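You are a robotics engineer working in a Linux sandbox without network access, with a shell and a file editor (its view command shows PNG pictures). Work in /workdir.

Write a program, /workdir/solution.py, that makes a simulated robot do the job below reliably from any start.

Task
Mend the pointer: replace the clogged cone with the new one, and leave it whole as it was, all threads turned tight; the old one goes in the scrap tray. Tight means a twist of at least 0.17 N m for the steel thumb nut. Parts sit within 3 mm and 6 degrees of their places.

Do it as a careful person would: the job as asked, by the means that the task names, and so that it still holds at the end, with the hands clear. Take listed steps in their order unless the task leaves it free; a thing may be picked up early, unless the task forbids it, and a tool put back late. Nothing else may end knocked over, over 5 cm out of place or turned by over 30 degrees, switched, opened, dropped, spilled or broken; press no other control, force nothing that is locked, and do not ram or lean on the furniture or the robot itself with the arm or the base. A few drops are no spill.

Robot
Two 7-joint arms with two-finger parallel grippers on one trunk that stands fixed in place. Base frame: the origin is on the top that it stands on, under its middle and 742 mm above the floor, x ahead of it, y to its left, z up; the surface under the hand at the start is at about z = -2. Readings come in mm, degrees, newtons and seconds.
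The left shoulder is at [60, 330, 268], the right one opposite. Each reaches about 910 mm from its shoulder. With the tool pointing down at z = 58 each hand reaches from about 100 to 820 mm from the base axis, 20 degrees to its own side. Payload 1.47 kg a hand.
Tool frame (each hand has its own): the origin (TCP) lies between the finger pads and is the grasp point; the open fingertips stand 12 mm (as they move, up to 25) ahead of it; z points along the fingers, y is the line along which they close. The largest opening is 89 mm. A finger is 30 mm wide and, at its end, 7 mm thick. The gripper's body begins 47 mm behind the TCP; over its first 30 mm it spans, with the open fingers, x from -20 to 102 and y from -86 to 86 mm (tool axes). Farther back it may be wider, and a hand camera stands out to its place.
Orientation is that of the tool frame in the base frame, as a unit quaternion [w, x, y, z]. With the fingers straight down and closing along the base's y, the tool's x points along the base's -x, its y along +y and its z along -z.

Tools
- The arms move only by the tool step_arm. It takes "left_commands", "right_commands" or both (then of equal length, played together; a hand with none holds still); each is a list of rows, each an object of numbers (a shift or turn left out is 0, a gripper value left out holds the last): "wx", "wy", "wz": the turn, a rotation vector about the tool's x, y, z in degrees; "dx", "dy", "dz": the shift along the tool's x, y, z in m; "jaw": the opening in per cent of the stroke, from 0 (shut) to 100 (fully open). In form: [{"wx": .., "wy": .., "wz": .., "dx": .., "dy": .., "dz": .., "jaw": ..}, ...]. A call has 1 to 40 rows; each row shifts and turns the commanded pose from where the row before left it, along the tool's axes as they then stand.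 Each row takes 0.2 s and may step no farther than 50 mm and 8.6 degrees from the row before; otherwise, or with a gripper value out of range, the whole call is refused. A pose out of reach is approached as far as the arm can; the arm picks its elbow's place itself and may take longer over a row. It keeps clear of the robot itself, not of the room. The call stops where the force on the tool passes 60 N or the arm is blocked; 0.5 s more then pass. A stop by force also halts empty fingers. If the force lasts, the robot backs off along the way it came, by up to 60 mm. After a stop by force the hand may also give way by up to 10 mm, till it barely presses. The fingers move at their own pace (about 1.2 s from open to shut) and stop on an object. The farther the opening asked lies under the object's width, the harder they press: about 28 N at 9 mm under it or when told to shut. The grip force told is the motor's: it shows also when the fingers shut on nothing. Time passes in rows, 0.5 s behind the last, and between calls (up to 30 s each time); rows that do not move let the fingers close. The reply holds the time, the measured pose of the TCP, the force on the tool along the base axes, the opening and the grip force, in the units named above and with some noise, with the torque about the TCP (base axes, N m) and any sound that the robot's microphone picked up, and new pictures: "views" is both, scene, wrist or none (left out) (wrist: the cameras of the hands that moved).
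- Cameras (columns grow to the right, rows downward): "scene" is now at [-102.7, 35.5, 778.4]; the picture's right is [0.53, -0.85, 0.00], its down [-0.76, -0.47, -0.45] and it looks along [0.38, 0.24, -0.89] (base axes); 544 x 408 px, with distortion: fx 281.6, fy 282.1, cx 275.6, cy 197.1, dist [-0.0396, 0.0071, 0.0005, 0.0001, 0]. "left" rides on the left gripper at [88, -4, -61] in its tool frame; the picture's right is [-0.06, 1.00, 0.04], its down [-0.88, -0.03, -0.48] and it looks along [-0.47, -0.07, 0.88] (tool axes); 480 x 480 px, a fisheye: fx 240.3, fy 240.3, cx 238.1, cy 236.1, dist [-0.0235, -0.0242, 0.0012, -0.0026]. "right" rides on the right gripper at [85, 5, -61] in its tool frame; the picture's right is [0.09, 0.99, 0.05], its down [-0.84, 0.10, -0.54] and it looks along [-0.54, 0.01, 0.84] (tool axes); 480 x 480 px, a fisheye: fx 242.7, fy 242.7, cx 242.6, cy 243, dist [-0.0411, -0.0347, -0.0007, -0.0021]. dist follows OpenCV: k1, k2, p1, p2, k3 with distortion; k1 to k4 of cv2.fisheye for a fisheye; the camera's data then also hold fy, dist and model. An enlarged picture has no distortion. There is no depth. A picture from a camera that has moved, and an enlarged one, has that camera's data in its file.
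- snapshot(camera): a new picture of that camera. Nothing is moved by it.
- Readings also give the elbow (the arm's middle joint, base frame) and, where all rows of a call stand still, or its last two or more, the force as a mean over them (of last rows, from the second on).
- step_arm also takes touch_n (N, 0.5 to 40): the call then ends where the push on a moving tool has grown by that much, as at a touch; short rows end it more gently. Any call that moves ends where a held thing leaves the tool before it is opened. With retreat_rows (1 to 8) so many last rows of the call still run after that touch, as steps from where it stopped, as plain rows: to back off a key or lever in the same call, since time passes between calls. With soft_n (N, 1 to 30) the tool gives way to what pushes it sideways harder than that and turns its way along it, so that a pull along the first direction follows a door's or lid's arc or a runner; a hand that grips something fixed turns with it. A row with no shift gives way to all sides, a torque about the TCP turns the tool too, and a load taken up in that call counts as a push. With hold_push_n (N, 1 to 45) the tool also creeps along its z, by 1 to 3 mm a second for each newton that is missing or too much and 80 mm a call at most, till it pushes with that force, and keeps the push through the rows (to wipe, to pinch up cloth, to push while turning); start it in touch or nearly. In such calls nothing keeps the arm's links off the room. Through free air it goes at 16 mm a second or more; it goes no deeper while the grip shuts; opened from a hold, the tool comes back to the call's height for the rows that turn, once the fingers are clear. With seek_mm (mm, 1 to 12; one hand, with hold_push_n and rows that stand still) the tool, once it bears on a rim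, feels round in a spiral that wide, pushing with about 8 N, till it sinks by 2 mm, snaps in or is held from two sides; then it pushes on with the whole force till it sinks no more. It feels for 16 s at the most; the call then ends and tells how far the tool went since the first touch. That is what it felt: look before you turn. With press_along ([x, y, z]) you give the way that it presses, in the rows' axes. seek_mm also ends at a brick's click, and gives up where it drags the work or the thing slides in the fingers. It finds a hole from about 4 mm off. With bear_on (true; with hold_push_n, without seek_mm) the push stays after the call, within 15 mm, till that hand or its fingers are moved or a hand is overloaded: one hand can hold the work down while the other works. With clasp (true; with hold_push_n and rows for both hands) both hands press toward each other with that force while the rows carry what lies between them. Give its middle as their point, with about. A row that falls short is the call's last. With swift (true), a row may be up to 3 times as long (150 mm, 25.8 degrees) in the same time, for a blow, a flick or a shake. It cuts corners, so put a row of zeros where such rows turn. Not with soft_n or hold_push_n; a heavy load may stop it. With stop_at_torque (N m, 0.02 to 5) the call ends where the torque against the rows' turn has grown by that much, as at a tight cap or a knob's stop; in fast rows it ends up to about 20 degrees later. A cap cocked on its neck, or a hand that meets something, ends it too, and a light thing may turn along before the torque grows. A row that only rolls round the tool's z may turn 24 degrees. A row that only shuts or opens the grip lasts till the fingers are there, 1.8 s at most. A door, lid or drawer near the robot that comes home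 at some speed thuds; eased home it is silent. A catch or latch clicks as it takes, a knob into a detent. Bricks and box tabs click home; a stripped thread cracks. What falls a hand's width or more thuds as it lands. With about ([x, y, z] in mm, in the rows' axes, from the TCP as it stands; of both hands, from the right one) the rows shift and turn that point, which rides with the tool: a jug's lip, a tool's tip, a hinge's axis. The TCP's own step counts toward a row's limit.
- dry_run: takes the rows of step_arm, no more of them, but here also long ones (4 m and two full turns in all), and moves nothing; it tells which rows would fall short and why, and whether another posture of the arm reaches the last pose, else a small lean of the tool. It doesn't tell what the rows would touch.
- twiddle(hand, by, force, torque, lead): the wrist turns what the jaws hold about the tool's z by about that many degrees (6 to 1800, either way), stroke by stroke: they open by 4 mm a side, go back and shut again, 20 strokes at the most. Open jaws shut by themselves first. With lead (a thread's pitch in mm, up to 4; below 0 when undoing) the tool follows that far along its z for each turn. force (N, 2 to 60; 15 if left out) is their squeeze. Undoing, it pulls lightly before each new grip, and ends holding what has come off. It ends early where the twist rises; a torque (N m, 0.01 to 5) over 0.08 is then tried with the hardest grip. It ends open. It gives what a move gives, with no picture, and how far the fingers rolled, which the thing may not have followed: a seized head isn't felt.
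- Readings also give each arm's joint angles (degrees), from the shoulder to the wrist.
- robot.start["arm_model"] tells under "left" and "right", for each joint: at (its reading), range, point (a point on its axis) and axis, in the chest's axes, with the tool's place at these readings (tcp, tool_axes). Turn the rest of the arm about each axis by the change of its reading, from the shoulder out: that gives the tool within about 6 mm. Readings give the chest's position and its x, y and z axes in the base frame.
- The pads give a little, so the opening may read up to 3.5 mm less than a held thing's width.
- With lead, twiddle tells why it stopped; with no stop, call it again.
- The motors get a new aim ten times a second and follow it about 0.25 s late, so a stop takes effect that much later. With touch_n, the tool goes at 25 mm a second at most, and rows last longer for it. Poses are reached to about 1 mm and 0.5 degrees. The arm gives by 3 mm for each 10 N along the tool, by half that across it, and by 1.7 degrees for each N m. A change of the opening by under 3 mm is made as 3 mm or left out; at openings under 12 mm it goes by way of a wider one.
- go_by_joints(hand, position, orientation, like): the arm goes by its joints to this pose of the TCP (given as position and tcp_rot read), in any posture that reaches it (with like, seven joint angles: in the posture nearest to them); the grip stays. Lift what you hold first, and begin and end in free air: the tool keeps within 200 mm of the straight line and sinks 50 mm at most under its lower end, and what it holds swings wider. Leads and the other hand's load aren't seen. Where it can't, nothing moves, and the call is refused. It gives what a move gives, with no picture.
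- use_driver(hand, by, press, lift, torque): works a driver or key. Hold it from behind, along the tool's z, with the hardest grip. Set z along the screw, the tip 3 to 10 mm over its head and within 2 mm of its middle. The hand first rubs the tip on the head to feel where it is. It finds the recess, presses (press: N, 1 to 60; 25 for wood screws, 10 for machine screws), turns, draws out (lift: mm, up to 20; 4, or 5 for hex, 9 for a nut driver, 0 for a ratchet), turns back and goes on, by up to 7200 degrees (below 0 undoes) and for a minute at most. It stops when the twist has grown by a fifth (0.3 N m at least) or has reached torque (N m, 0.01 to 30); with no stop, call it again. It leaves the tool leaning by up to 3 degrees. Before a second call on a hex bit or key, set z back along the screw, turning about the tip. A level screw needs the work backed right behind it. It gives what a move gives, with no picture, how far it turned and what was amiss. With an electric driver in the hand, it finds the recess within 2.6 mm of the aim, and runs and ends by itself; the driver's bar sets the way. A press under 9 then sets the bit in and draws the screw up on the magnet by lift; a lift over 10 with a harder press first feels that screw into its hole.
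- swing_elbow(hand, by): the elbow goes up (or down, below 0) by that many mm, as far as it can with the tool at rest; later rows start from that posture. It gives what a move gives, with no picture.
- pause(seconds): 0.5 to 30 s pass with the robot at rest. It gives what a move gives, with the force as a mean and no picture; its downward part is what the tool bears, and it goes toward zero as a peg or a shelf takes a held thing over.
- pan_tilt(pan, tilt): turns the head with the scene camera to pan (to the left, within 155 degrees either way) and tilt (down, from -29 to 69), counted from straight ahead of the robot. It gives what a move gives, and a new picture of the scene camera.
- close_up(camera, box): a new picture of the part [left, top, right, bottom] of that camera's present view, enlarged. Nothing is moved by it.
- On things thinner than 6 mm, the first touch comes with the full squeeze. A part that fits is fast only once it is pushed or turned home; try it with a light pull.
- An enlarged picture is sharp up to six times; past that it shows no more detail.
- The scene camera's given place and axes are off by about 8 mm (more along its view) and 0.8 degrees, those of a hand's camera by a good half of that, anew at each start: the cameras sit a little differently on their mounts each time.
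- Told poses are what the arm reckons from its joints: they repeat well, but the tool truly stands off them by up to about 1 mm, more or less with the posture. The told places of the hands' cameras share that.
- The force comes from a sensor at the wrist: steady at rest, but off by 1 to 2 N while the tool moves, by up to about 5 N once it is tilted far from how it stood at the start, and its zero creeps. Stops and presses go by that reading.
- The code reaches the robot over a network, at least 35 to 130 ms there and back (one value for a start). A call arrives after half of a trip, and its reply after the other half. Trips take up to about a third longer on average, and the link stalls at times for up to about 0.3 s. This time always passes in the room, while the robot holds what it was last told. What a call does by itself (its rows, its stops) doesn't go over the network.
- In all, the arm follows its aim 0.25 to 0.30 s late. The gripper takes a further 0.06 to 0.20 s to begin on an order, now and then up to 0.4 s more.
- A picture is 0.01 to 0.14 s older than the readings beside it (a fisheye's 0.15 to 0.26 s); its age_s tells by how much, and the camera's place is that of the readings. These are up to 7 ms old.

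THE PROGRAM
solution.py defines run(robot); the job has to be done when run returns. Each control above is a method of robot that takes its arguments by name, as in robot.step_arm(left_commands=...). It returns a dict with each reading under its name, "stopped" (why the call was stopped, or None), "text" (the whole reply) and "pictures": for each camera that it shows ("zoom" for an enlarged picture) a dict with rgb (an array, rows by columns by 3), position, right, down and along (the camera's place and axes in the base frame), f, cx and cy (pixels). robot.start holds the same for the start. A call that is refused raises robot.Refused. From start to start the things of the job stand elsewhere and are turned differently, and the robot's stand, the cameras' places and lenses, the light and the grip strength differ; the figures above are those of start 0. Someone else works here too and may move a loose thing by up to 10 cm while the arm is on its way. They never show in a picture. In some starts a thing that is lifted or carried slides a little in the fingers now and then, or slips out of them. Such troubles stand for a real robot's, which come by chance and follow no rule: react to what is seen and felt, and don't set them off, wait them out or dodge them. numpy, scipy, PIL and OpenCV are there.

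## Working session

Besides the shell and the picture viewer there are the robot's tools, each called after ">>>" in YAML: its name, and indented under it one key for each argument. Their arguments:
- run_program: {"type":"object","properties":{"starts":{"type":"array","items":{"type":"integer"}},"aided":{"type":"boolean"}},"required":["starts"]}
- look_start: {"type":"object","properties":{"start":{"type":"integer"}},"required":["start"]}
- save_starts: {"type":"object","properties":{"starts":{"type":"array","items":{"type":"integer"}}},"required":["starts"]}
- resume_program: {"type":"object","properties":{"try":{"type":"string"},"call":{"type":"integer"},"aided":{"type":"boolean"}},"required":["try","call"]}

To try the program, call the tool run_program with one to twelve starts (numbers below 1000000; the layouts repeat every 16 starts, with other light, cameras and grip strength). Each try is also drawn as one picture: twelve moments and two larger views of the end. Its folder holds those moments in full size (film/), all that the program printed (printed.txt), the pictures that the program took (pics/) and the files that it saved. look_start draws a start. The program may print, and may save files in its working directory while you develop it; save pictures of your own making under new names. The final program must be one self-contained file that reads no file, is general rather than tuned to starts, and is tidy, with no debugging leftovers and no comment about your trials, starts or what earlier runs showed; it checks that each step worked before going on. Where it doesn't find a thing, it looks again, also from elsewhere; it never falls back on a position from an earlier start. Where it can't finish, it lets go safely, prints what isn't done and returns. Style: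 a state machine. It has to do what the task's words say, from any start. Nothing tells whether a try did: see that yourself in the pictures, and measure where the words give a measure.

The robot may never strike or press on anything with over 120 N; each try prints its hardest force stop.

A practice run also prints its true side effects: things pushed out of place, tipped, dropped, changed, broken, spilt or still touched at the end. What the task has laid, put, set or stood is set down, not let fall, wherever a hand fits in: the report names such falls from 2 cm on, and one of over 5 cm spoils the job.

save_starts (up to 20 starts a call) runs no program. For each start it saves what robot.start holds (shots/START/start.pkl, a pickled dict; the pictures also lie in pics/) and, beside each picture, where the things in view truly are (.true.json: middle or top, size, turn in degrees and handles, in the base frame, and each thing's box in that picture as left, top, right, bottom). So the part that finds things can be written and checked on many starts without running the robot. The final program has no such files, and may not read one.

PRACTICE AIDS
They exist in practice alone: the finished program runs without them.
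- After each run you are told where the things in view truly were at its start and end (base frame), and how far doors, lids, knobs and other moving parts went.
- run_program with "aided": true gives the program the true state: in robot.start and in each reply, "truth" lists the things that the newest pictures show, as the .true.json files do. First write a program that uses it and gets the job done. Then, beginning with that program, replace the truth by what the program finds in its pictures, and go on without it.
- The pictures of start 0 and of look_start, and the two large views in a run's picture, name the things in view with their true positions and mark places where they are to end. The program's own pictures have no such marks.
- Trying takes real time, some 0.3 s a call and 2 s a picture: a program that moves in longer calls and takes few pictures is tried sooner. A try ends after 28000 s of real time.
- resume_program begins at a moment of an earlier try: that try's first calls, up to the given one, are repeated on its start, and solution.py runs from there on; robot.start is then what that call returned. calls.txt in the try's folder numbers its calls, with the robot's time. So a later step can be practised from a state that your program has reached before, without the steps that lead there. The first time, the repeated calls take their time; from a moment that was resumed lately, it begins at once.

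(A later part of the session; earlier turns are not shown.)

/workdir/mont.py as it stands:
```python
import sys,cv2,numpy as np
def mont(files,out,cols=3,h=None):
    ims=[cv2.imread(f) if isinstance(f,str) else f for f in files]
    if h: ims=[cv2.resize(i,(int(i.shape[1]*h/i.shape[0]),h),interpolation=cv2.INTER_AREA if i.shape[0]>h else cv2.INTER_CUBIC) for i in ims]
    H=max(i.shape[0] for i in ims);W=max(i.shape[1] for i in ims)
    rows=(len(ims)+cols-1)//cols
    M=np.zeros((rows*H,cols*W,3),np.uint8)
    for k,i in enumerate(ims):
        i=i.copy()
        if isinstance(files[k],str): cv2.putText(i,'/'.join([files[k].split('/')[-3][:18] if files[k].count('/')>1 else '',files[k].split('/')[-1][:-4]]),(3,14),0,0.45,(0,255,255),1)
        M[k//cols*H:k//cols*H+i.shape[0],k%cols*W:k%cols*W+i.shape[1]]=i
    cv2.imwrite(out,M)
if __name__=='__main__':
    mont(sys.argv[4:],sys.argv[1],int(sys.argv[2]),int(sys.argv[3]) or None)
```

>>> run_program:
  starts: [0,1,2,3,4,5,6,7,8,9,10,11]
  aided: true

```text
start 0: the program ran to its end; ended at 42 s after 48 calls; force stops 0; side effects: none; picture: runs/017_start0/film.png
truly, at the start (base frame, mm): new cone middle [395.0, 312.0, 13.0], turned -89.0 degrees; pointer hood middle [286.0, 278.0, 64.0], turned -79.0 degrees; scrap tray top [244.0, 101.0, 2.0], turned -144.0 degrees; leaflet middle [533.0, 368.0, 122.0], turned -96.0 degrees; tone block middle [346.0, -69.0, 8.0], turned -69.0 degrees; tone block middle [387.0, -159.0, 8.0], turned 0.0 degrees; scrap tray middle [244.0, 101.0, 11.0], turned -144.0 degrees; tone block middle [202.0, -23.0, 8.0], turned -79.0 degrees; tone block middle [368.0, -241.0, 8.0], turned 175.0 degrees; pointer base middle [286.0, 278.0, 41.0], turned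 -79.0 degrees; tone scale frame middle [218.0, -230.0, 5.0], turned -96.0 degrees
truly, at the end (base frame, mm): new cone middle [395.0, 312.0, 13.0], turned -89.0 degrees; pointer hood middle [286.0, 278.0, 64.0], turned -79.0 degrees; scrap tray top [244.0, 101.0, 2.0], turned -144.0 degrees; leaflet middle [533.0, 368.0, 122.0], turned -96.0 degrees; pointer base middle [286.0, 278.0, 41.0], turned -79.0 degrees; scrap tray middle [244.0, 101.0, 11.0], turned -144.0 degrees; tone block middle [368.0, -241.0, 8.0], turned 175.0 degrees; tone block middle [303.0, -341.0, 8.0], turned -57.0 degrees; tone block middle [387.0, -159.0, 8.0], turned 0.0 degrees; tone scale frame middle [218.0, -230.0, 5.0], turned -96.0 degrees; tone block middle [240.0, -431.0, 8.0], turned -154.0 degrees; tone block middle [346.0, -69.0, 8.0], turned -69.0 degrees; tone block middle [202.0, -23.0, 8.0], turned -79.0 degrees; tone block middle [112.0, -436.0, 8.0], turned -67.0 degrees

start 1: the program ran to its end; ended at 41 s after 48 calls; force stops 0; side effects: none; picture: runs/017_start1/film.png
truly, at the start (base frame, mm): new cone middle [247.0, 512.0, 13.0], turned -169.0 degrees; pointer hood middle [228.0, 343.0, 64.0], turned -87.0 degrees; scrap tray top [299.0, 207.0, 2.0], turned -95.0 degrees; tone block middle [465.0, 32.0, 9.0], turned 47.0 degrees; tone block middle [377.0, 73.0, 9.0], turned -131.0 degrees; tone block middle [279.0, 76.0, 9.0], turned -58.0 degrees; tone block middle [485.0, -100.0, 9.0], turned 165.0 degrees; scrap tray middle [299.0, 207.0, 12.0], turned -95.0 degrees; tone scale frame middle [334.0, -120.0, 5.0], turned -77.0 degrees; tone block middle [474.0, -228.0, 9.0], turned -77.0 degrees; pointer base middle [228.0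, 343.0, 41.0], turned -87.0 degrees; leaflet middle [463.0, 480.0, 138.0], turned -83.0 degrees
truly, at the end (base frame, mm): new cone middle [247.0, 512.0, 13.0], turned -169.0 degrees; pointer hood middle [228.0, 343.0, 64.0], turned -87.0 degrees; scrap tray top [299.0, 207.0, 2.0], turned -95.0 degrees; pointer base middle [228.0, 343.0, 41.0], turned -87.0 degrees; leaflet middle [463.0, 480.0, 138.0], turned -83.0 degrees; tone block middle [360.0, -316.0, 9.0], turned -4.0 degrees; scrap tray middle [299.0, 207.0, 12.0], turned -95.0 degrees; tone block middle [453.0, -336.0, 9.0], turned -138.0 degrees; tone block middle [474.0, -228.0, 9.0], turned -77.0 degrees; tone scale frame middle [334.0, -120.0, 5.0], turned -77.0 degrees; tone block middle [485.0, -100.0, 9.0], turned 165.0 degrees

start 2: the program ran to its end; ended at 34 s after 46 calls; force stops 0; side effects: none; picture: runs/017_start2/film.png
truly, at the start (base frame, mm): new cone middle [439.0, 402.0, 7.0], turned 175.0 degrees; pointer hood middle [367.0, 259.0, 59.0], turned -117.0 degrees; scrap tray top [406.0, 104.0, -5.0], turned -117.0 degrees; tone block middle [417.0, -28.0, 2.0], turned -99.0 degrees; scrap tray middle [406.0, 104.0, 4.0], turned -117.0 degrees; leaflet middle [642.0, 166.0, 122.0], turned -107.0 degrees; tone block middle [294.0, -17.0, 2.0], turned -58.0 degrees; tone block middle [457.0, -148.0, 2.0], turned -50.0 degrees; pointer base middle [367.0, 259.0, 36.0], turned -117.0 degrees; tone block middle [337.0, -286.0, 2.0], turned 149.0 degrees; tone scale frame middle [252.0, -238.0, -1.0], turned -103.0 degrees
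truly, at the end (base frame, mm): new cone middle [439.0, 402.0, 7.0], turned 175.0 degrees; pointer hood middle [367.0, 259.0, 59.0], turned -117.0 degrees; scrap tray top [406.0, 104.0, -5.0], turned -117.0 degrees; pointer base middle [367.0, 259.0, 36.0], turned -117.0 degrees; leaflet middle [642.0, 166.0, 122.0], turned -107.0 degrees; scrap tray middle [406.0, 104.0, 4.0], turned -117.0 degrees; tone block middle [337.0, -286.0, 2.0], turned 149.0 degrees; tone scale frame middle [252.0, -238.0, -1.0], turned -103.0 degrees; tone block middle [348.0, -423.0, 2.0], turned -72.0 degrees; tone block middle [457.0, -148.0, 2.0], turned -50.0 degrees; tone block middle [229.0, -488.0, 2.0], turned -83.0 degrees; tone block middle [417.0, -28.0, 2.0], turned -99.0 degrees; tone block middle [294.0, -17.0, 2.0], turned -58.0 degrees; tone block middle [134.0, -467.0, 2.0], turned -66.0 degrees

start 3: the program ran to its end; ended at 32 s after 46 calls; force stops 0; side effects: none; picture: runs/017_start3/film.png
truly, at the start (base frame, mm): new cone middle [345.0, 342.0, 8.0], turned -133.0 degrees; pointer hood middle [307.0, 186.0, 61.0], turned -104.0 degrees; scrap tray top [270.0, 43.0, -4.0], turned -80.0 degrees; leaflet middle [506.0, 164.0, 118.0], turned -98.0 degrees; tone block middle [374.0, -83.0, 4.0], turned -167.0 degrees; tone block middle [423.0, -192.0, 4.0], turned -7.0 degrees; pointer base middle [307.0, 186.0, 38.0], turned -104.0 degrees; scrap tray middle [270.0, 43.0, 5.0], turned -80.0 degrees; tone block middle [248.0, -76.0, 4.0], turned -100.0 degrees
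truly, at the end (base frame, mm): new cone middle [345.0, 342.0, 8.0], turned -133.0 degrees; pointer hood middle [307.0, 186.0, 61.0], turned -104.0 degrees; scrap tray top [270.0, 43.0, -4.0], turned -80.0 degrees; pointer base middle [307.0, 186.0, 38.0], turned -104.0 degrees; leaflet middle [506.0, 164.0, 118.0], turned -98.0 degrees; scrap tray middle [270.0, 43.0, 5.0], turned -80.0 degrees; tone block middle [328.0, -304.0, 4.0], turned 179.0 degrees; tone block middle [423.0, -192.0, 4.0], turned -7.0 degrees; tone scale frame middle [236.0, -289.0, 0.0], turned -97.0 degrees; tone block middle [388.0, -458.0, 4.0], turned -53.0 degrees; tone block middle [374.0, -83.0, 4.0], turned -167.0 degrees; tone block middle [248.0, -76.0, 4.0], turned -100.0 degrees; tone block middle [256.0, -551.0, 4.0], turned -103.0 degrees

start 4: the program ran to its end; ended at 33 s after 46 calls; force stops 0; side effects: none; picture: runs/017_start4/film.png
truly, at the start (base frame, mm): new cone middle [298.0, 454.0, 9.0], turned -47.0 degrees; pointer hood middle [344.0, 375.0, 58.0], turned -87.0 degrees; scrap tray top [350.0, 169.0, -2.0], turned -97.0 degrees; pointer base middle [344.0, 375.0, 36.0], turned -87.0 degrees; leaflet middle [575.0, 301.0, 136.0], turned -99.0 degrees; tone block middle [362.0, 34.0, 5.0], turned -98.0 degrees; scrap tray middle [350.0, 169.0, 8.0], turned -97.0 degrees; tone block middle [261.0, 67.0, 5.0], turned -94.0 degrees; tone block middle [381.0, -87.0, 5.0], turned 20.0 degrees; tone scale frame middle [237.0, -138.0, 1.0], turned -113.0 degrees; tone block middle [390.0, -198.0, 5.0], turned -148.0 degrees
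truly, at the end (base frame, mm): new cone middle [298.0, 454.0, 9.0], turned -47.0 degrees; pointer hood middle [344.0, 375.0, 58.0], turned -87.0 degrees; scrap tray top [350.0, 169.0, -2.0], turned -97.0 degrees; pointer base middle [344.0, 375.0, 36.0], turned -87.0 degrees; leaflet middle [575.0, 301.0, 136.0], turned -99.0 degrees; scrap tray middle [350.0, 169.0, 8.0], turned -97.0 degrees; tone block middle [337.0, -309.0, 5.0], turned -99.0 degrees; tone block middle [390.0, -198.0, 5.0], turned -148.0 degrees; tone block middle [255.0, -387.0, 5.0], turned -110.0 degrees; tone scale frame middle [237.0, -138.0, 1.0], turned -113.0 degrees; tone block middle [381.0, -87.0, 5.0], turned 20.0 degrees; tone block middle [161.0, -371.0, 5.0], turned -34.0 degrees; tone block middle [261.0, 67.0, 5.0], turned -94.0 degrees; prism head middle [-47.0, 671.0, 13.0], turned 144.0 degrees; tone block middle [362.0, 34.0, 5.0], turned -98.0 degrees

start 5: the program ran to its end; ended at 39 s after 48 calls; force stops 0; side effects: none; picture: runs/017_start5/film.png
truly, at the start (base frame, mm): new cone middle [152.0, 466.0, 8.0], turned -145.0 degrees; pointer hood middle [187.0, 349.0, 58.0], turned -76.0 degrees; scrap tray top [243.0, 185.0, -3.0], turned -58.0 degrees; tone block middle [468.0, -18.0, 5.0], turned 4.0 degrees; tone block middle [402.0, -82.0, 5.0], turned -148.0 degrees; tone block middle [358.0, 45.0, 5.0], turned -141.0 degrees; tone block middle [480.0, -183.0, 5.0], turned -82.0 degrees; tone scale frame middle [304.0, -151.0, 1.0], turned -75.0 degrees; tone block middle [238.0, 36.0, 5.0], turned -87.0 degrees; scrap tray middle [243.0, 185.0, 7.0], turned -58.0 degrees
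truly, at the end (base frame, mm): new cone middle [152.0, 466.0, 8.0], turned -145.0 degrees; pointer hood middle [187.0, 349.0, 58.0], turned -76.0 degrees; scrap tray top [243.0, 185.0, -3.0], turned -58.0 degrees; pointer base middle [187.0, 349.0, 36.0], turned -76.0 degrees; leaflet middle [411.0, 442.0, 126.0], turned -78.0 degrees; scrap tray middle [243.0, 185.0, 7.0], turned -58.0 degrees; tone block middle [482.0, -330.0, 5.0], turned -75.0 degrees; tone block middle [313.0, -408.0, 5.0], turned 35.0 degrees; tone scale frame middle [304.0, -151.0, 1.0], turned -75.0 degrees; tone block middle [480.0, -183.0, 5.0], turned -82.0 degrees; tone block middle [402.0, -82.0, 5.0], turned -148.0 degrees; tone block middle [468.0, -18.0, 5.0], turned 4.0 degrees

start 6: the program ran to its end; ended at 37 s after 46 calls; force stops 0; side effects: none; picture: runs/017_start6/film.png
truly, at the start (base frame, mm): new cone middle [252.0, 558.0, 8.0], turned 171.0 degrees; pointer hood middle [357.0, 412.0, 57.0], turned -88.0 degrees; scrap tray top [344.0, 241.0, -3.0], turned -95.0 degrees; leaflet middle [544.0, 355.0, 127.0], turned -88.0 degrees; pointer base middle [357.0, 412.0, 35.0], turned -88.0 degrees; tone block middle [419.0, 0.0, 4.0], turned 19.0 degrees; tone block middle [375.0, 118.0, 4.0], turned -105.0 degrees; tone block middle [297.0, 114.0, 4.0], turned -52.0 degrees; tone block middle [492.0, -58.0, 4.0], turned -143.0 degrees; tone scale frame middle [324.0, -80.0, 0.0], turned -90.0 degrees; scrap tray middle [344.0, 241.0, 7.0], turned -95.0 degrees; tone block middle [494.0, -171.0, 4.0], turned -72.0 degrees; tone block middle [452.0, -276.0, 4.0], turned -101.0 degrees
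truly, at the end (base frame, mm): new cone middle [252.0, 558.0, 8.0], turned 171.0 degrees; pointer hood middle [357.0, 412.0, 57.0], turned -88.0 degrees; scrap tray top [344.0, 241.0, -3.0], turned -95.0 degrees; pointer base middle [357.0, 412.0, 35.0], turned -88.0 degrees; tone block middle [452.0, -276.0, 4.0], turned -101.0 degrees; leaflet middle [544.0, 355.0, 127.0], turned -88.0 degrees; tone block middle [251.0, -312.0, 4.0], turned -3.0 degrees; scrap tray middle [344.0, 241.0, 7.0], turned -95.0 degrees; tone block middle [494.0, -171.0, 4.0], turned -72.0 degrees; tone scale frame middle [324.0, -80.0, 0.0], turned -90.0 degrees; tone block middle [492.0, -58.0, 4.0], turned -143.0 degrees; tone block middle [419.0, 0.0, 4.0], turned 19.0 degrees

start 7: the program ran to its end; ended at 41 s after 49 calls; force stops 0; side effects: none; picture: runs/017_start7/film.png
truly, at the start (base frame, mm): new cone middle [168.0, 189.0, 10.0], turned -133.0 degrees; pointer hood middle [304.0, 74.0, 62.0], turned -103.0 degrees; scrap tray top [324.0, 287.0, -2.0], turned 82.0 degrees; leaflet middle [569.0, 85.0, 136.0], turned -94.0 degrees; scrap tray middle [324.0, 287.0, 7.0], turned 82.0 degrees; pointer base middle [304.0, 74.0, 39.0], turned -103.0 degrees; tone block middle [337.0, -134.0, 6.0], turned -112.0 degrees; tone block middle [244.0, -134.0, 6.0], turned -38.0 degrees; tone block middle [400.0, -256.0, 6.0], turned 33.0 degrees
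truly, at the end (base frame, mm): new cone middle [168.0, 189.0, 10.0], turned -133.0 degrees; pointer hood middle [304.0, 74.0, 62.0], turned -103.0 degrees; scrap tray top [324.0, 287.0, -2.0], turned 82.0 degrees; pointer base middle [304.0, 74.0, 39.0], turned -103.0 degrees; scrap tray middle [324.0, 287.0, 7.0], turned 82.0 degrees; tone block middle [400.0, -256.0, 6.0], turned 33.0 degrees; tone block middle [244.0, -134.0, 6.0], turned -38.0 degrees; tone block middle [425.0, -387.0, 6.0], turned 172.0 degrees; prism head middle [-165.0, 239.0, 12.0], turned -169.0 degrees; tone block middle [337.0, -134.0, 6.0], turned -112.0 degrees; tone scale frame middle [294.0, -430.0, 2.0], turned -97.0 degrees; tone block middle [403.0, -480.0, 6.0], turned -63.0 degrees; leaflet middle [569.0, 85.0, 136.0], turned -94.0 degrees

start 8: the program ran to its end; ended at 43 s after 49 calls; force stops 0; side effects: none; picture: runs/017_start8/film.png
truly, at the start (base frame, mm): new cone middle [165.0, 199.0, 7.0], turned -40.0 degrees; pointer hood middle [260.0, 38.0, 56.0], turned -106.0 degrees; scrap tray top [214.0, -116.0, -4.0], turned -118.0 degrees; leaflet middle [504.0, -16.0, 131.0], turned -93.0 degrees; tone block middle [292.0, -208.0, 3.0], turned -81.0 degrees; pointer base middle [260.0, 38.0, 34.0], turned -106.0 degrees; scrap tray middle [214.0, -116.0, 6.0], turned -118.0 degrees; tone block middle [393.0, -336.0, 3.0], turned 21.0 degrees; tone block middle [218.0, -241.0, 3.0], turned -122.0 degrees
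truly, at the end (base frame, mm): new cone middle [165.0, 199.0, 7.0], turned -40.0 degrees; pointer hood middle [260.0, 38.0, 56.0], turned -106.0 degrees; scrap tray top [214.0, -116.0, -4.0], turned -118.0 degrees; pointer base middle [260.0, 38.0, 34.0], turned -106.0 degrees; tone block middle [393.0, -336.0, 3.0], turned 21.0 degrees; scrap tray middle [214.0, -116.0, 6.0], turned -118.0 degrees; tone block middle [292.0, -208.0, 3.0], turned -81.0 degrees; tone block middle [218.0, -241.0, 3.0], turned -122.0 degrees; prism head middle [-178.0, 295.0, 8.0], turned 126.0 degrees; tone block middle [307.0, -447.0, 3.0], turned 155.0 degrees; leaflet middle [504.0, -16.0, 131.0], turned -93.0 degrees; tone scale frame middle [199.0, -459.0, -1.0], turned -103.0 degrees

start 9: the program ran to its end; ended at 42 s after 48 calls; force stops 0; side effects: none; picture: runs/017_start9/film.png
truly, at the start (base frame, mm): new cone middle [244.0, 569.0, 8.0], turned 102.0 degrees; pointer hood middle [305.0, 377.0, 58.0], turned -72.0 degrees; scrap tray top [301.0, 241.0, -3.0], turned -105.0 degrees; leaflet middle [527.0, 439.0, 133.0], turned -96.0 degrees; tone block middle [444.0, -34.0, 5.0], turned 9.0 degrees; pointer base middle [305.0, 377.0, 36.0], turned -72.0 degrees; tone block middle [486.0, -101.0, 5.0], turned -153.0 degrees; tone block middle [386.0, 112.0, 5.0], turned -68.0 degrees; tone scale frame middle [323.0, -114.0, 1.0], turned -86.0 degrees; tone block middle [291.0, 110.0, 5.0], turned -51.0 degrees; tone block middle [482.0, -222.0, 5.0], turned -24.0 degrees; scrap tray middle [301.0, 241.0, 7.0], turned -105.0 degrees
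truly, at the end (base frame, mm): new cone middle [244.0, 569.0, 8.0], turned 102.0 degrees; pointer hood middle [305.0, 377.0, 58.0], turned -72.0 degrees; scrap tray top [301.0, 241.0, -3.0], turned -105.0 degrees; pointer base middle [305.0, 377.0, 36.0], turned -72.0 degrees; leaflet middle [527.0, 439.0, 133.0], turned -96.0 degrees; tone block middle [427.0, -307.0, 5.0], turned -88.0 degrees; tone block middle [331.0, -371.0, 5.0], turned -43.0 degrees; scrap tray middle [301.0, 241.0, 7.0], turned -105.0 degrees; tone block middle [482.0, -222.0, 5.0], turned -24.0 degrees; tone scale frame middle [323.0, -114.0, 1.0], turned -86.0 degrees; tone block middle [486.0, -101.0, 5.0], turned -153.0 degrees; tone block middle [444.0, -34.0, 5.0], turned 9.0 degrees

start 10: the program ran to its end; ended at 45 s after 48 calls; force stops 0; side effects: none; picture: runs/017_start10/film.png
truly, at the start (base frame, mm): new cone middle [196.0, 532.0, 12.0], turned 161.0 degrees; pointer hood middle [250.0, 393.0, 63.0], turned -77.0 degrees; scrap tray top [282.0, 211.0, 1.0], turned -93.0 degrees; tone block middle [380.0, 93.0, 7.0], turned -113.0 degrees; tone block middle [447.0, -29.0, 7.0], turned -27.0 degrees; tone block middle [366.0, -74.0, 7.0], turned -170.0 degrees; tone block middle [259.0, 102.0, 7.0], turned -110.0 degrees; scrap tray middle [282.0, 211.0, 10.0], turned -93.0 degrees; tone scale frame middle [278.0, -134.0, 4.0], turned -89.0 degrees; leaflet middle [528.0, 337.0, 124.0], turned -85.0 degrees; tone block middle [373.0, -233.0, 7.0], turned -110.0 degrees; tone block middle [405.0, -302.0, 7.0], turned -94.0 degrees
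truly, at the end (base frame, mm): new cone middle [196.0, 532.0, 12.0], turned 161.0 degrees; pointer hood middle [250.0, 393.0, 63.0], turned -77.0 degrees; scrap tray top [282.0, 211.0, 1.0], turned -93.0 degrees; pointer base middle [250.0, 393.0, 41.0], turned -77.0 degrees; tone block middle [373.0, -233.0, 7.0], turned -110.0 degrees; tone block middle [405.0, -302.0, 7.0], turned -94.0 degrees; scrap tray middle [282.0, 211.0, 10.0], turned -93.0 degrees; tone scale frame middle [278.0, -134.0, 4.0], turned -89.0 degrees; tone block middle [201.0, -355.0, 7.0], turned -37.0 degrees; leaflet middle [528.0, 337.0, 124.0], turned -85.0 degrees; tone block middle [366.0, -74.0, 7.0], turned -170.0 degrees; prism head middle [-199.0, 486.0, 14.0], turned 120.0 degrees; tone block middle [447.0, -29.0, 7.0], turned -27.0 degrees

start 11: the program ran to its end; ended at 37 s after 48 calls; force stops 0; side effects: none; picture: runs/017_start11/film.png
truly, at the start (base frame, mm): new cone middle [21.0, 185.0, 12.0], turned 45.0 degrees; pointer hood middle [188.0, 185.0, 62.0], turned -76.0 degrees; scrap tray top [212.0, 45.0, 0.0], turned -103.0 degrees; leaflet middle [415.0, 282.0, 134.0], turned -96.0 degrees; tone block middle [313.0, -82.0, 8.0], turned -66.0 degrees; tone block middle [382.0, -193.0, 8.0], turned -28.0 degrees; scrap tray middle [212.0, 45.0, 10.0], turned -103.0 degrees; tone block middle [201.0, -92.0, 8.0], turned -134.0 degrees
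truly, at the end (base frame, mm): new cone middle [21.0, 185.0, 12.0], turned 45.0 degrees; pointer hood middle [188.0, 185.0, 62.0], turned -76.0 degrees; scrap tray top [212.0, 45.0, 0.0], turned -103.0 degrees; pointer base middle [188.0, 185.0, 40.0], turned -76.0 degrees; scrap tray middle [212.0, 45.0, 10.0], turned -103.0 degrees; tone block middle [317.0, -322.0, 8.0], turned 178.0 degrees; tone block middle [382.0, -193.0, 8.0], turned -28.0 degrees; tone block middle [201.0, -92.0, 8.0], turned -134.0 degrees; tone block middle [313.0, -416.0, 8.0], turned -67.0 degrees; tone scale frame middle [204.0, -297.0, 4.0], turned -87.0 degrees; prism head middle [-324.0, 272.0, 13.0], turned 118.0 degrees; tone block middle [313.0, -82.0, 8.0], turned -66.0 degrees; tone block middle [297.0, -495.0, 8.0], turned -116.0 degrees; leaflet middle [415.0, 282.0, 134.0], turned -96.0 degrees
```

>>> run_program:
  starts: [12,13,14,15,16,21,27,30,40,55,66,83]
  aided: true

```text
start 12: the program ran to its end; ended at 45 s after 49 calls; force stops 0; side effects: none; picture: runs/018_start12/film.png
truly, at the start (base frame, mm): new cone middle [156.0, 497.0, 8.0], turned -17.0 degrees; pointer hood middle [281.0, 449.0, 60.0], turned -64.0 degrees; scrap tray top [292.0, 314.0, -3.0], turned -100.0 degrees; tone block middle [416.0, -5.0, 3.0], turned -134.0 degrees; tone scale frame middle [327.0, -26.0, 0.0], turned -81.0 degrees; tone block middle [381.0, 147.0, 3.0], turned -85.0 degrees; tone block middle [495.0, 84.0, 3.0], turned 46.0 degrees; tone block middle [482.0, -123.0, 3.0], turned -78.0 degrees; tone block middle [269.0, 200.0, 3.0], turned -90.0 degrees; scrap tray middle [292.0, 314.0, 6.0], turned -100.0 degrees; leaflet middle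 [531.0, 375.0, 128.0], turned -85.0 degrees; tone block middle [419.0, -279.0, 3.0], turned -46.0 degrees; pointer base middle [281.0, 449.0, 37.0], turned -64.0 degrees; prism head middle [-234.0, 515.0, 9.0], turned 144.0 degrees; tone block middle [325.0, -297.0, 3.0], turned 7.0 degrees
truly, at the end (base frame, mm): new cone middle [156.0, 497.0, 8.0], turned -17.0 degrees; pointer hood middle [281.0, 449.0, 60.0], turned -64.0 degrees; scrap tray top [292.0, 314.0, -3.0], turned -100.0 degrees; pointer base middle [281.0, 449.0, 37.0], turned -64.0 degrees; scrap tray middle [292.0, 314.0, 6.0], turned -100.0 degrees; tone block middle [325.0, -297.0, 3.0], turned 7.0 degrees; tone block middle [419.0, -279.0, 3.0], turned -46.0 degrees; tone block middle [269.0, 200.0, 3.0], turned -90.0 degrees; leaflet middle [531.0, 375.0, 128.0], turned -85.0 degrees; tone block middle [482.0, -123.0, 3.0], turned -78.0 degrees; prism head middle [-234.0, 515.0, 9.0], turned 144.0 degrees; tone scale frame middle [327.0, -26.0, 0.0], turned -81.0 degrees; tone block middle [381.0, 147.0, 3.0], turned -85.0 degrees; tone block middle [416.0, -5.0, 3.0], turned -134.0 degrees

start 13: the program ran to its end; ended at 41 s after 48 calls; force stops 0; side effects: none; picture: runs/018_start13/film.png
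truly, at the start (base frame, mm): new cone middle [184.0, 437.0, 12.0], turned 109.0 degrees; pointer hood middle [302.0, 324.0, 65.0], turned -101.0 degrees; scrap tray top [273.0, 182.0, 0.0], turned -91.0 degrees; tone block middle [389.0, 57.0, 7.0], turned -152.0 degrees; leaflet middle [575.0, 415.0, 120.0], turned -88.0 degrees; tone block middle [385.0, -65.0, 7.0], turned -9.0 degrees; tone block middle [282.0, 39.0, 7.0], turned -78.0 degrees; tone block middle [430.0, -134.0, 7.0], turned -173.0 degrees; scrap tray middle [273.0, 182.0, 9.0], turned -91.0 degrees; pointer base middle [302.0, 324.0, 41.0], turned -101.0 degrees; tone scale frame middle [269.0, -157.0, 3.0], turned -103.0 degrees
truly, at the end (base frame, mm): new cone middle [184.0, 437.0, 12.0], turned 109.0 degrees; pointer hood middle [302.0, 324.0, 65.0], turned -101.0 degrees; scrap tray top [273.0, 182.0, 0.0], turned -91.0 degrees; pointer base middle [302.0, 324.0, 41.0], turned -101.0 degrees; scrap tray middle [273.0, 182.0, 9.0], turned -91.0 degrees; tone block middle [386.0, -315.0, 7.0], turned -126.0 degrees; tone block middle [351.0, -398.0, 7.0], turned -98.0 degrees; tone block middle [248.0, -348.0, 7.0], turned -14.0 degrees; prism head middle [-148.0, 519.0, 13.0], turned -154.0 degrees; tone scale frame middle [269.0, -157.0, 3.0], turned -103.0 degrees; tone block middle [430.0, -134.0, 7.0], turned -173.0 degrees; leaflet middle [575.0, 415.0, 120.0], turned -88.0 degrees; tone block middle [385.0, -65.0, 7.0], turned -9.0 degrees; tone block middle [282.0, 39.0, 7.0], turned -78.0 degrees

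start 14: the program ran to its end; ended at 34 s after 46 calls; force stops 0; side effects: none; picture: runs/018_start14/film.png
truly, at the start (base frame, mm): new cone middle [303.0, 492.0, 8.0], turned -164.0 degrees; pointer hood middle [411.0, 354.0, 61.0], turned -97.0 degrees; scrap tray top [405.0, 180.0, -4.0], turned -86.0 degrees; tone block middle [436.0, 12.0, 4.0], turned -98.0 degrees; tone block middle [309.0, 70.0, 4.0], turned -72.0 degrees; pointer base middle [411.0, 354.0, 38.0], turned -97.0 degrees; tone block middle [451.0, -78.0, 4.0], turned 4.0 degrees; scrap tray middle [405.0, 180.0, 5.0], turned -86.0 degrees; leaflet middle [616.0, 186.0, 133.0], turned -96.0 degrees; tone scale frame middle [301.0, -139.0, 0.0], turned -100.0 degrees; tone block middle [430.0, -168.0, 4.0], turned -174.0 degrees
truly, at the end (base frame, mm): new cone middle [303.0, 492.0, 8.0], turned -164.0 degrees; pointer hood middle [411.0, 354.0, 61.0], turned -97.0 degrees; scrap tray top [405.0, 180.0, -4.0], turned -86.0 degrees; pointer base middle [411.0, 354.0, 38.0], turned -97.0 degrees; tone block middle [449.0, -264.0, 4.0], turned -53.0 degrees; tone block middle [279.0, -357.0, 4.0], turned -78.0 degrees; tone block middle [383.0, -389.0, 4.0], turned -165.0 degrees; scrap tray middle [405.0, 180.0, 5.0], turned -86.0 degrees; tone block middle [430.0, -168.0, 4.0], turned -174.0 degrees; tone scale frame middle [301.0, -139.0, 0.0], turned -100.0 degrees; prism head middle [-42.0, 568.0, 9.0], turned 155.0 degrees; tone block middle [451.0, -78.0, 4.0], turned 4.0 degrees; leaflet middle [616.0, 186.0, 133.0], turned -96.0 degrees; tone block middle [309.0, 70.0, 4.0], turned -72.0 degrees

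start 15: the program ran to its end; ended at 44 s after 49 calls; force stops 0; side effects: none; picture: runs/018_start15/film.png
truly, at the start (base frame, mm): new cone middle [217.0, 421.0, 8.0], turned -83.0 degrees; pointer hood middle [326.0, 312.0, 60.0], turned -102.0 degrees; scrap tray top [360.0, 158.0, -4.0], turned -114.0 degrees; tone block middle [429.0, 52.0, 3.0], turned -116.0 degrees; tone block middle [428.0, -31.0, 3.0], turned 6.0 degrees; scrap tray middle [360.0, 158.0, 6.0], turned -114.0 degrees; leaflet middle [523.0, 423.0, 118.0], turned -92.0 degrees; tone block middle [291.0, 19.0, 3.0], turned -112.0 degrees; pointer base middle [326.0, 312.0, 37.0], turned -102.0 degrees; tone block middle [479.0, -147.0, 3.0], turned -130.0 degrees; tone scale frame middle [345.0, -174.0, -1.0], turned -90.0 degrees; tone block middle [441.0, -243.0, 3.0], turned -107.0 degrees
truly, at the end (base frame, mm): new cone middle [217.0, 421.0, 8.0], turned -83.0 degrees; pointer hood middle [326.0, 312.0, 60.0], turned -102.0 degrees; scrap tray top [360.0, 158.0, -4.0], turned -114.0 degrees; pointer base middle [326.0, 312.0, 37.0], turned -102.0 degrees; leaflet middle [523.0, 423.0, 118.0], turned -92.0 degrees; scrap tray middle [360.0, 158.0, 6.0], turned -114.0 degrees; tone block middle [441.0, -243.0, 3.0], turned -107.0 degrees; tone block middle [352.0, -384.0, 3.0], turned -25.0 degrees; tone scale frame middle [345.0, -174.0, -1.0], turned -90.0 degrees; tone block middle [442.0, -376.0, 3.0], turned -73.0 degrees; tone block middle [479.0, -147.0, 3.0], turned -130.0 degrees; prism head middle [-150.0, 491.0, 10.0], turned 153.0 degrees; tone block middle [428.0, -31.0, 3.0], turned 6.0 degrees; tone block middle [291.0, 19.0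, 3.0], turned -112.0 degrees; tone block middle [429.0, 52.0, 3.0], turned -116.0 degrees

start 16: the program ran to its end; ended at 39 s after 48 calls; force stops 0; side effects: none; picture: runs/018_start16/film.png
truly, at the start (base frame, mm): new cone middle [395.0, 312.0, 13.0], turned -89.0 degrees; pointer hood middle [286.0, 278.0, 64.0], turned -79.0 degrees; scrap tray top [244.0, 101.0, 2.0], turned -144.0 degrees; tone block middle [346.0, -69.0, 8.0], turned -69.0 degrees; tone block middle [387.0, -159.0, 8.0], turned 0.0 degrees; leaflet middle [533.0, 368.0, 122.0], turned -96.0 degrees; scrap tray middle [244.0, 101.0, 11.0], turned -144.0 degrees; tone block middle [202.0, -23.0, 8.0], turned -79.0 degrees; tone block middle [368.0, -241.0, 8.0], turned 175.0 degrees; pointer base middle [286.0, 278.0, 41.0], turned -79.0 degrees
truly, at the end (base frame, mm): new cone middle [395.0, 312.0, 13.0], turned -89.0 degrees; pointer hood middle [286.0, 278.0, 64.0], turned -79.0 degrees; scrap tray top [244.0, 101.0, 2.0], turned -144.0 degrees; leaflet middle [533.0, 368.0, 122.0], turned -96.0 degrees; pointer base middle [286.0, 278.0, 41.0], turned -79.0 degrees; scrap tray middle [244.0, 101.0, 11.0], turned -144.0 degrees; tone block middle [368.0, -241.0, 8.0], turned 175.0 degrees; tone block middle [303.0, -341.0, 8.0], turned -57.0 degrees; tone block middle [387.0, -159.0, 8.0], turned 0.0 degrees; tone scale frame middle [218.0, -230.0, 5.0], turned -96.0 degrees; tone block middle [240.0, -431.0, 8.0], turned -154.0 degrees; tone block middle [346.0, -69.0, 8.0], turned -69.0 degrees; tone block middle [202.0, -23.0, 8.0], turned -79.0 degrees; tone block middle [112.0, -436.0, 8.0], turned -67.0 degrees

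start 21: the program ran to its end; ended at 40 s after 48 calls; force stops 0; side effects: none; picture: runs/018_start21/film.png
truly, at the start (base frame, mm): new cone middle [152.0, 466.0, 8.0], turned -145.0 degrees; pointer hood middle [187.0, 349.0, 58.0], turned -76.0 degrees; scrap tray top [242.0, 185.0, -3.0], turned -58.0 degrees; tone block middle [358.0, 45.0, 5.0], turned -141.0 degrees; tone block middle [468.0, -18.0, 5.0], turned 4.0 degrees; tone block middle [402.0, -82.0, 5.0], turned -148.0 degrees; tone block middle [238.0, 36.0, 5.0], turned -87.0 degrees; scrap tray middle [242.0, 185.0, 7.0], turned -58.0 degrees; tone scale frame middle [304.0, -151.0, 1.0], turned -75.0 degrees; tone block middle [480.0, -183.0, 5.0], turned -82.0 degrees
truly, at the end (base frame, mm): new cone middle [152.0, 466.0, 8.0], turned -145.0 degrees; pointer hood middle [187.0, 349.0, 58.0], turned -76.0 degrees; scrap tray top [242.0, 185.0, -3.0], turned -58.0 degrees; pointer base middle [187.0, 349.0, 36.0], turned -76.0 degrees; leaflet middle [411.0, 442.0, 126.0], turned -78.0 degrees; scrap tray middle [242.0, 185.0, 7.0], turned -58.0 degrees; tone block middle [482.0, -330.0, 5.0], turned -75.0 degrees; tone block middle [314.0, -408.0, 5.0], turned 35.0 degrees; tone scale frame middle [304.0, -151.0, 1.0], turned -75.0 degrees; tone block middle [480.0, -183.0, 5.0], turned -82.0 degrees; tone block middle [402.0, -82.0, 5.0], turned -148.0 degrees; tone block middle [468.0, -18.0, 5.0], turned 4.0 degrees

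start 27: the program ran to its end; ended at 40 s after 48 calls; force stops 0; side effects: none; picture: runs/018_start27/film.png
truly, at the start (base frame, mm): new cone middle [21.0, 185.0, 12.0], turned 45.0 degrees; pointer hood middle [188.0, 185.0, 62.0], turned -76.0 degrees; scrap tray top [212.0, 45.0, 0.0], turned -103.0 degrees; leaflet middle [415.0, 282.0, 134.0], turned -96.0 degrees; tone block middle [313.0, -82.0, 8.0], turned -66.0 degrees; scrap tray middle [212.0, 45.0, 10.0], turned -103.0 degrees; tone block middle [201.0, -92.0, 8.0], turned -134.0 degrees; pointer base middle [188.0, 185.0, 40.0], turned -76.0 degrees; tone block middle [382.0, -193.0, 8.0], turned -28.0 degrees
truly, at the end (base frame, mm): new cone middle [21.0, 185.0, 12.0], turned 45.0 degrees; pointer hood middle [188.0, 185.0, 62.0], turned -76.0 degrees; scrap tray top [212.0, 45.0, 0.0], turned -103.0 degrees; pointer base middle [188.0, 185.0, 40.0], turned -76.0 degrees; scrap tray middle [212.0, 45.0, 10.0], turned -103.0 degrees; tone block middle [317.0, -322.0, 8.0], turned 178.0 degrees; tone block middle [382.0, -193.0, 8.0], turned -28.0 degrees; tone block middle [201.0, -92.0, 8.0], turned -134.0 degrees; tone block middle [313.0, -416.0, 8.0], turned -67.0 degrees; tone scale frame middle [204.0, -297.0, 4.0], turned -87.0 degrees; prism head middle [-324.0, 272.0, 13.0], turned 118.0 degrees; tone block middle [313.0, -82.0, 8.0], turned -66.0 degrees; tone block middle [297.0, -495.0, 8.0], turned -116.0 degrees; leaflet middle [415.0, 282.0, 134.0], turned -96.0 degrees

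start 30: the program ran to its end; ended at 38 s after 46 calls; force stops 0; side effects: none; picture: runs/018_start30/film.png
truly, at the start (base frame, mm): new cone middle [303.0, 492.0, 8.0], turned -164.0 degrees; pointer hood middle [411.0, 354.0, 61.0], turned -97.0 degrees; scrap tray top [405.0, 180.0, -4.0], turned -86.0 degrees; tone block middle [436.0, 12.0, 4.0], turned -98.0 degrees; tone block middle [451.0, -78.0, 4.0], turned 4.0 degrees; leaflet middle [616.0, 186.0, 133.0], turned -96.0 degrees; tone block middle [309.0, 70.0, 4.0], turned -72.0 degrees; pointer base middle [411.0, 354.0, 38.0], turned -97.0 degrees; scrap tray middle [405.0, 180.0, 5.0], turned -86.0 degrees; tone block middle [430.0, -168.0, 4.0], turned -174.0 degrees; tone scale frame middle [301.0, -139.0, 0.0], turned -100.0 degrees; tone block middle [449.0, -264.0, 4.0], turned -53.0 degrees
truly, at the end (base frame, mm): new cone middle [303.0, 492.0, 8.0], turned -164.0 degrees; pointer hood middle [411.0, 354.0, 61.0], turned -97.0 degrees; scrap tray top [405.0, 180.0, -4.0], turned -86.0 degrees; pointer base middle [411.0, 354.0, 38.0], turned -97.0 degrees; tone block middle [449.0, -264.0, 4.0], turned -53.0 degrees; tone block middle [279.0, -357.0, 4.0], turned -78.0 degrees; tone block middle [383.0, -389.0, 4.0], turned -165.0 degrees; scrap tray middle [405.0, 180.0, 5.0], turned -86.0 degrees; tone block middle [430.0, -168.0, 4.0], turned -174.0 degrees; tone scale frame middle [301.0, -139.0, 0.0], turned -100.0 degrees; prism head middle [-42.0, 568.0, 9.0], turned 155.0 degrees; tone block middle [451.0, -78.0, 4.0], turned 4.0 degrees; leaflet middle [616.0, 186.0, 133.0], turned -96.0 degrees; tone block middle [309.0, 70.0, 4.0], turned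 -72.0 degrees

start 40: the program ran to its end; ended at 42 s after 49 calls; force stops 0; side effects: none; picture: runs/018_start40/film.png
truly, at the start (base frame, mm): new cone middle [165.0, 199.0, 7.0], turned -40.0 degrees; pointer hood middle [260.0, 39.0, 56.0], turned -106.0 degrees; scrap tray top [214.0, -116.0, -4.0], turned -118.0 degrees; leaflet middle [504.0, -16.0, 131.0], turned -93.0 degrees; pointer base middle [260.0, 39.0, 34.0], turned -106.0 degrees; tone block middle [293.0, -208.0, 3.0], turned -81.0 degrees; scrap tray middle [214.0, -116.0, 6.0], turned -118.0 degrees; tone block middle [218.0, -241.0, 3.0], turned -122.0 degrees; tone block middle [393.0, -336.0, 3.0], turned 21.0 degrees
truly, at the end (base frame, mm): new cone middle [165.0, 199.0, 7.0], turned -40.0 degrees; pointer hood middle [260.0, 39.0, 56.0], turned -106.0 degrees; scrap tray top [214.0, -116.0, -4.0], turned -118.0 degrees; pointer base middle [260.0, 39.0, 34.0], turned -106.0 degrees; tone block middle [393.0, -336.0, 3.0], turned 21.0 degrees; scrap tray middle [214.0, -116.0, 6.0], turned -118.0 degrees; tone block middle [293.0, -208.0, 3.0], turned -81.0 degrees; tone block middle [218.0, -241.0, 3.0], turned -122.0 degrees; prism head middle [-178.0, 295.0, 8.0], turned 126.0 degrees; tone block middle [307.0, -446.0, 3.0], turned 155.0 degrees; leaflet middle [504.0, -16.0, 131.0], turned -93.0 degrees; tone scale frame middle [200.0, -459.0, -1.0], turned -103.0 degrees

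start 55: the program ran to its end; ended at 42 s after 49 calls; force stops 0; side effects: none; picture: runs/018_start55/film.png
truly, at the start (base frame, mm): new cone middle [168.0, 189.0, 10.0], turned -133.0 degrees; pointer hood middle [304.0, 74.0, 62.0], turned -103.0 degrees; scrap tray top [324.0, 287.0, -2.0], turned 82.0 degrees; leaflet middle [569.0, 85.0, 136.0], turned -94.0 degrees; scrap tray middle [324.0, 287.0, 7.0], turned 82.0 degrees; tone block middle [337.0, -134.0, 6.0], turned -112.0 degrees; pointer base middle [304.0, 74.0, 39.0], turned -103.0 degrees; tone block middle [400.0, -256.0, 6.0], turned 33.0 degrees; tone block middle [244.0, -134.0, 6.0], turned -38.0 degrees
truly, at the end (base frame, mm): new cone middle [168.0, 189.0, 10.0], turned -133.0 degrees; pointer hood middle [304.0, 74.0, 62.0], turned -103.0 degrees; scrap tray top [324.0, 287.0, -2.0], turned 82.0 degrees; pointer base middle [304.0, 74.0, 39.0], turned -103.0 degrees; scrap tray middle [324.0, 287.0, 7.0], turned 82.0 degrees; tone block middle [400.0, -256.0, 6.0], turned 33.0 degrees; tone block middle [244.0, -134.0, 6.0], turned -38.0 degrees; tone block middle [425.0, -387.0, 6.0], turned 172.0 degrees; prism head middle [-165.0, 239.0, 12.0], turned -169.0 degrees; tone block middle [337.0, -134.0, 6.0], turned -112.0 degrees; tone scale frame middle [294.0, -430.0, 2.0], turned -97.0 degrees; tone block middle [403.0, -480.0, 6.0], turned -63.0 degrees; leaflet middle [569.0, 85.0, 136.0], turned -94.0 degrees

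start 66: the program ran to its end; ended at 34 s after 46 calls; force stops 0; side effects: none; picture: runs/018_start66/film.png
truly, at the start (base frame, mm): new cone middle [438.0, 402.0, 7.0], turned 175.0 degrees; pointer hood middle [366.0, 259.0, 59.0], turned -117.0 degrees; scrap tray top [406.0, 104.0, -5.0], turned -117.0 degrees; leaflet middle [642.0, 167.0, 122.0], turned -107.0 degrees; tone block middle [418.0, -28.0, 2.0], turned -99.0 degrees; scrap tray middle [406.0, 104.0, 4.0], turned -117.0 degrees; tone block middle [457.0, -147.0, 2.0], turned -50.0 degrees; tone block middle [294.0, -17.0, 2.0], turned -58.0 degrees; pointer base middle [366.0, 259.0, 36.0], turned -117.0 degrees; tone block middle [337.0, -286.0, 2.0], turned 149.0 degrees
truly, at the end (base frame, mm): new cone middle [438.0, 402.0, 7.0], turned 175.0 degrees; pointer hood middle [366.0, 259.0, 59.0], turned -117.0 degrees; scrap tray top [406.0, 104.0, -5.0], turned -117.0 degrees; pointer base middle [366.0, 259.0, 36.0], turned -117.0 degrees; leaflet middle [642.0, 167.0, 122.0], turned -107.0 degrees; scrap tray middle [406.0, 104.0, 4.0], turned -117.0 degrees; tone block middle [337.0, -286.0, 2.0], turned 149.0 degrees; tone scale frame middle [252.0, -238.0, -1.0], turned -103.0 degrees; tone block middle [348.0, -423.0, 2.0], turned -72.0 degrees; tone block middle [457.0, -147.0, 2.0], turned -50.0 degrees; tone block middle [229.0, -488.0, 2.0], turned -83.0 degrees; tone block middle [418.0, -28.0, 2.0], turned -99.0 degrees; tone block middle [294.0, -17.0, 2.0], turned -58.0 degrees; tone block middle [134.0, -467.0, 2.0], turned -66.0 degrees

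start 83: the program ran to its end; ended at 36 s after 46 calls; force stops 0; side effects: none; picture: runs/018_start83/film.png
truly, at the start (base frame, mm): new cone middle [345.0, 342.0, 8.0], turned -133.0 degrees; pointer hood middle [307.0, 186.0, 61.0], turned -104.0 degrees; scrap tray top [270.0, 43.0, -4.0], turned -80.0 degrees; leaflet middle [506.0, 164.0, 118.0], turned -98.0 degrees; tone block middle [374.0, -83.0, 4.0], turned -167.0 degrees; scrap tray middle [270.0, 43.0, 5.0], turned -80.0 degrees; pointer base middle [307.0, 186.0, 38.0], turned -104.0 degrees; tone block middle [248.0, -76.0, 4.0], turned -100.0 degrees; tone block middle [423.0, -192.0, 4.0], turned -7.0 degrees
truly, at the end (base frame, mm): new cone middle [345.0, 342.0, 8.0], turned -133.0 degrees; pointer hood middle [307.0, 186.0, 61.0], turned -104.0 degrees; scrap tray top [270.0, 43.0, -4.0], turned -80.0 degrees; pointer base middle [307.0, 186.0, 38.0], turned -104.0 degrees; leaflet middle [506.0, 164.0, 118.0], turned -98.0 degrees; scrap tray middle [270.0, 43.0, 5.0], turned -80.0 degrees; tone block middle [328.0, -304.0, 4.0], turned 179.0 degrees; tone block middle [423.0, -192.0, 4.0], turned -7.0 degrees; tone scale frame middle [236.0, -289.0, 0.0], turned -97.0 degrees; tone block middle [388.0, -458.0, 4.0], turned -53.0 degrees; tone block middle [374.0, -83.0, 4.0], turned -167.0 degrees; tone block middle [248.0, -76.0, 4.0], turned -100.0 degrees; tone block middle [256.0, -551.0, 4.0], turned -103.0 degrees
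```

```bash
cd /workdir && cat > dev/data.py <<'E'
import pickle,glob,cv2,re,sys,numpy as np
sys.path.insert(0,'/workdir')
from mont import mont
def load(d):
    D=pickle.load(open(d+'/data.pkl','rb'))
    for e in D:
        if 'pic' in e: e['pic']['rgb']=cv2.imdecode(e['pic']['rgb'],1)
    return D
def runs(*pre): return sorted([d for p in pre for d in glob.glob(f'/workdir/runs/{p}_start*')],key=lambda d:(d.split('/')[-1][:3],int(d.split('start')[-1])))
def bgr(e,txt=None):
    im=np.ascontiguousarray(e['pic']['rgb'][...,::-1])
    if txt: cv2.putText(im,txt,(5,25),0,0.9,(0,255,255),2)
    return im
E
python3 - <<'E'
import sys; sys.path.insert(0,'/workdir/dev')
from data import *
A=[];B=[]
for d in runs('017','018'):
    D=load(d); n=d.split('start')[-1]
    A.append(bgr([e for e in D if e['tag']=='survey'][0],n))
    B.append(bgr([e for e in D if e['tag']=='hood'][2],n)); B.append(bgr([e for e in D if e['tag']=='tube'][3]))
mont(A,'/tmp/a.png',6,330); mont(B,'/tmp/b.png',8,240)
E
```

```text
(no output)
```

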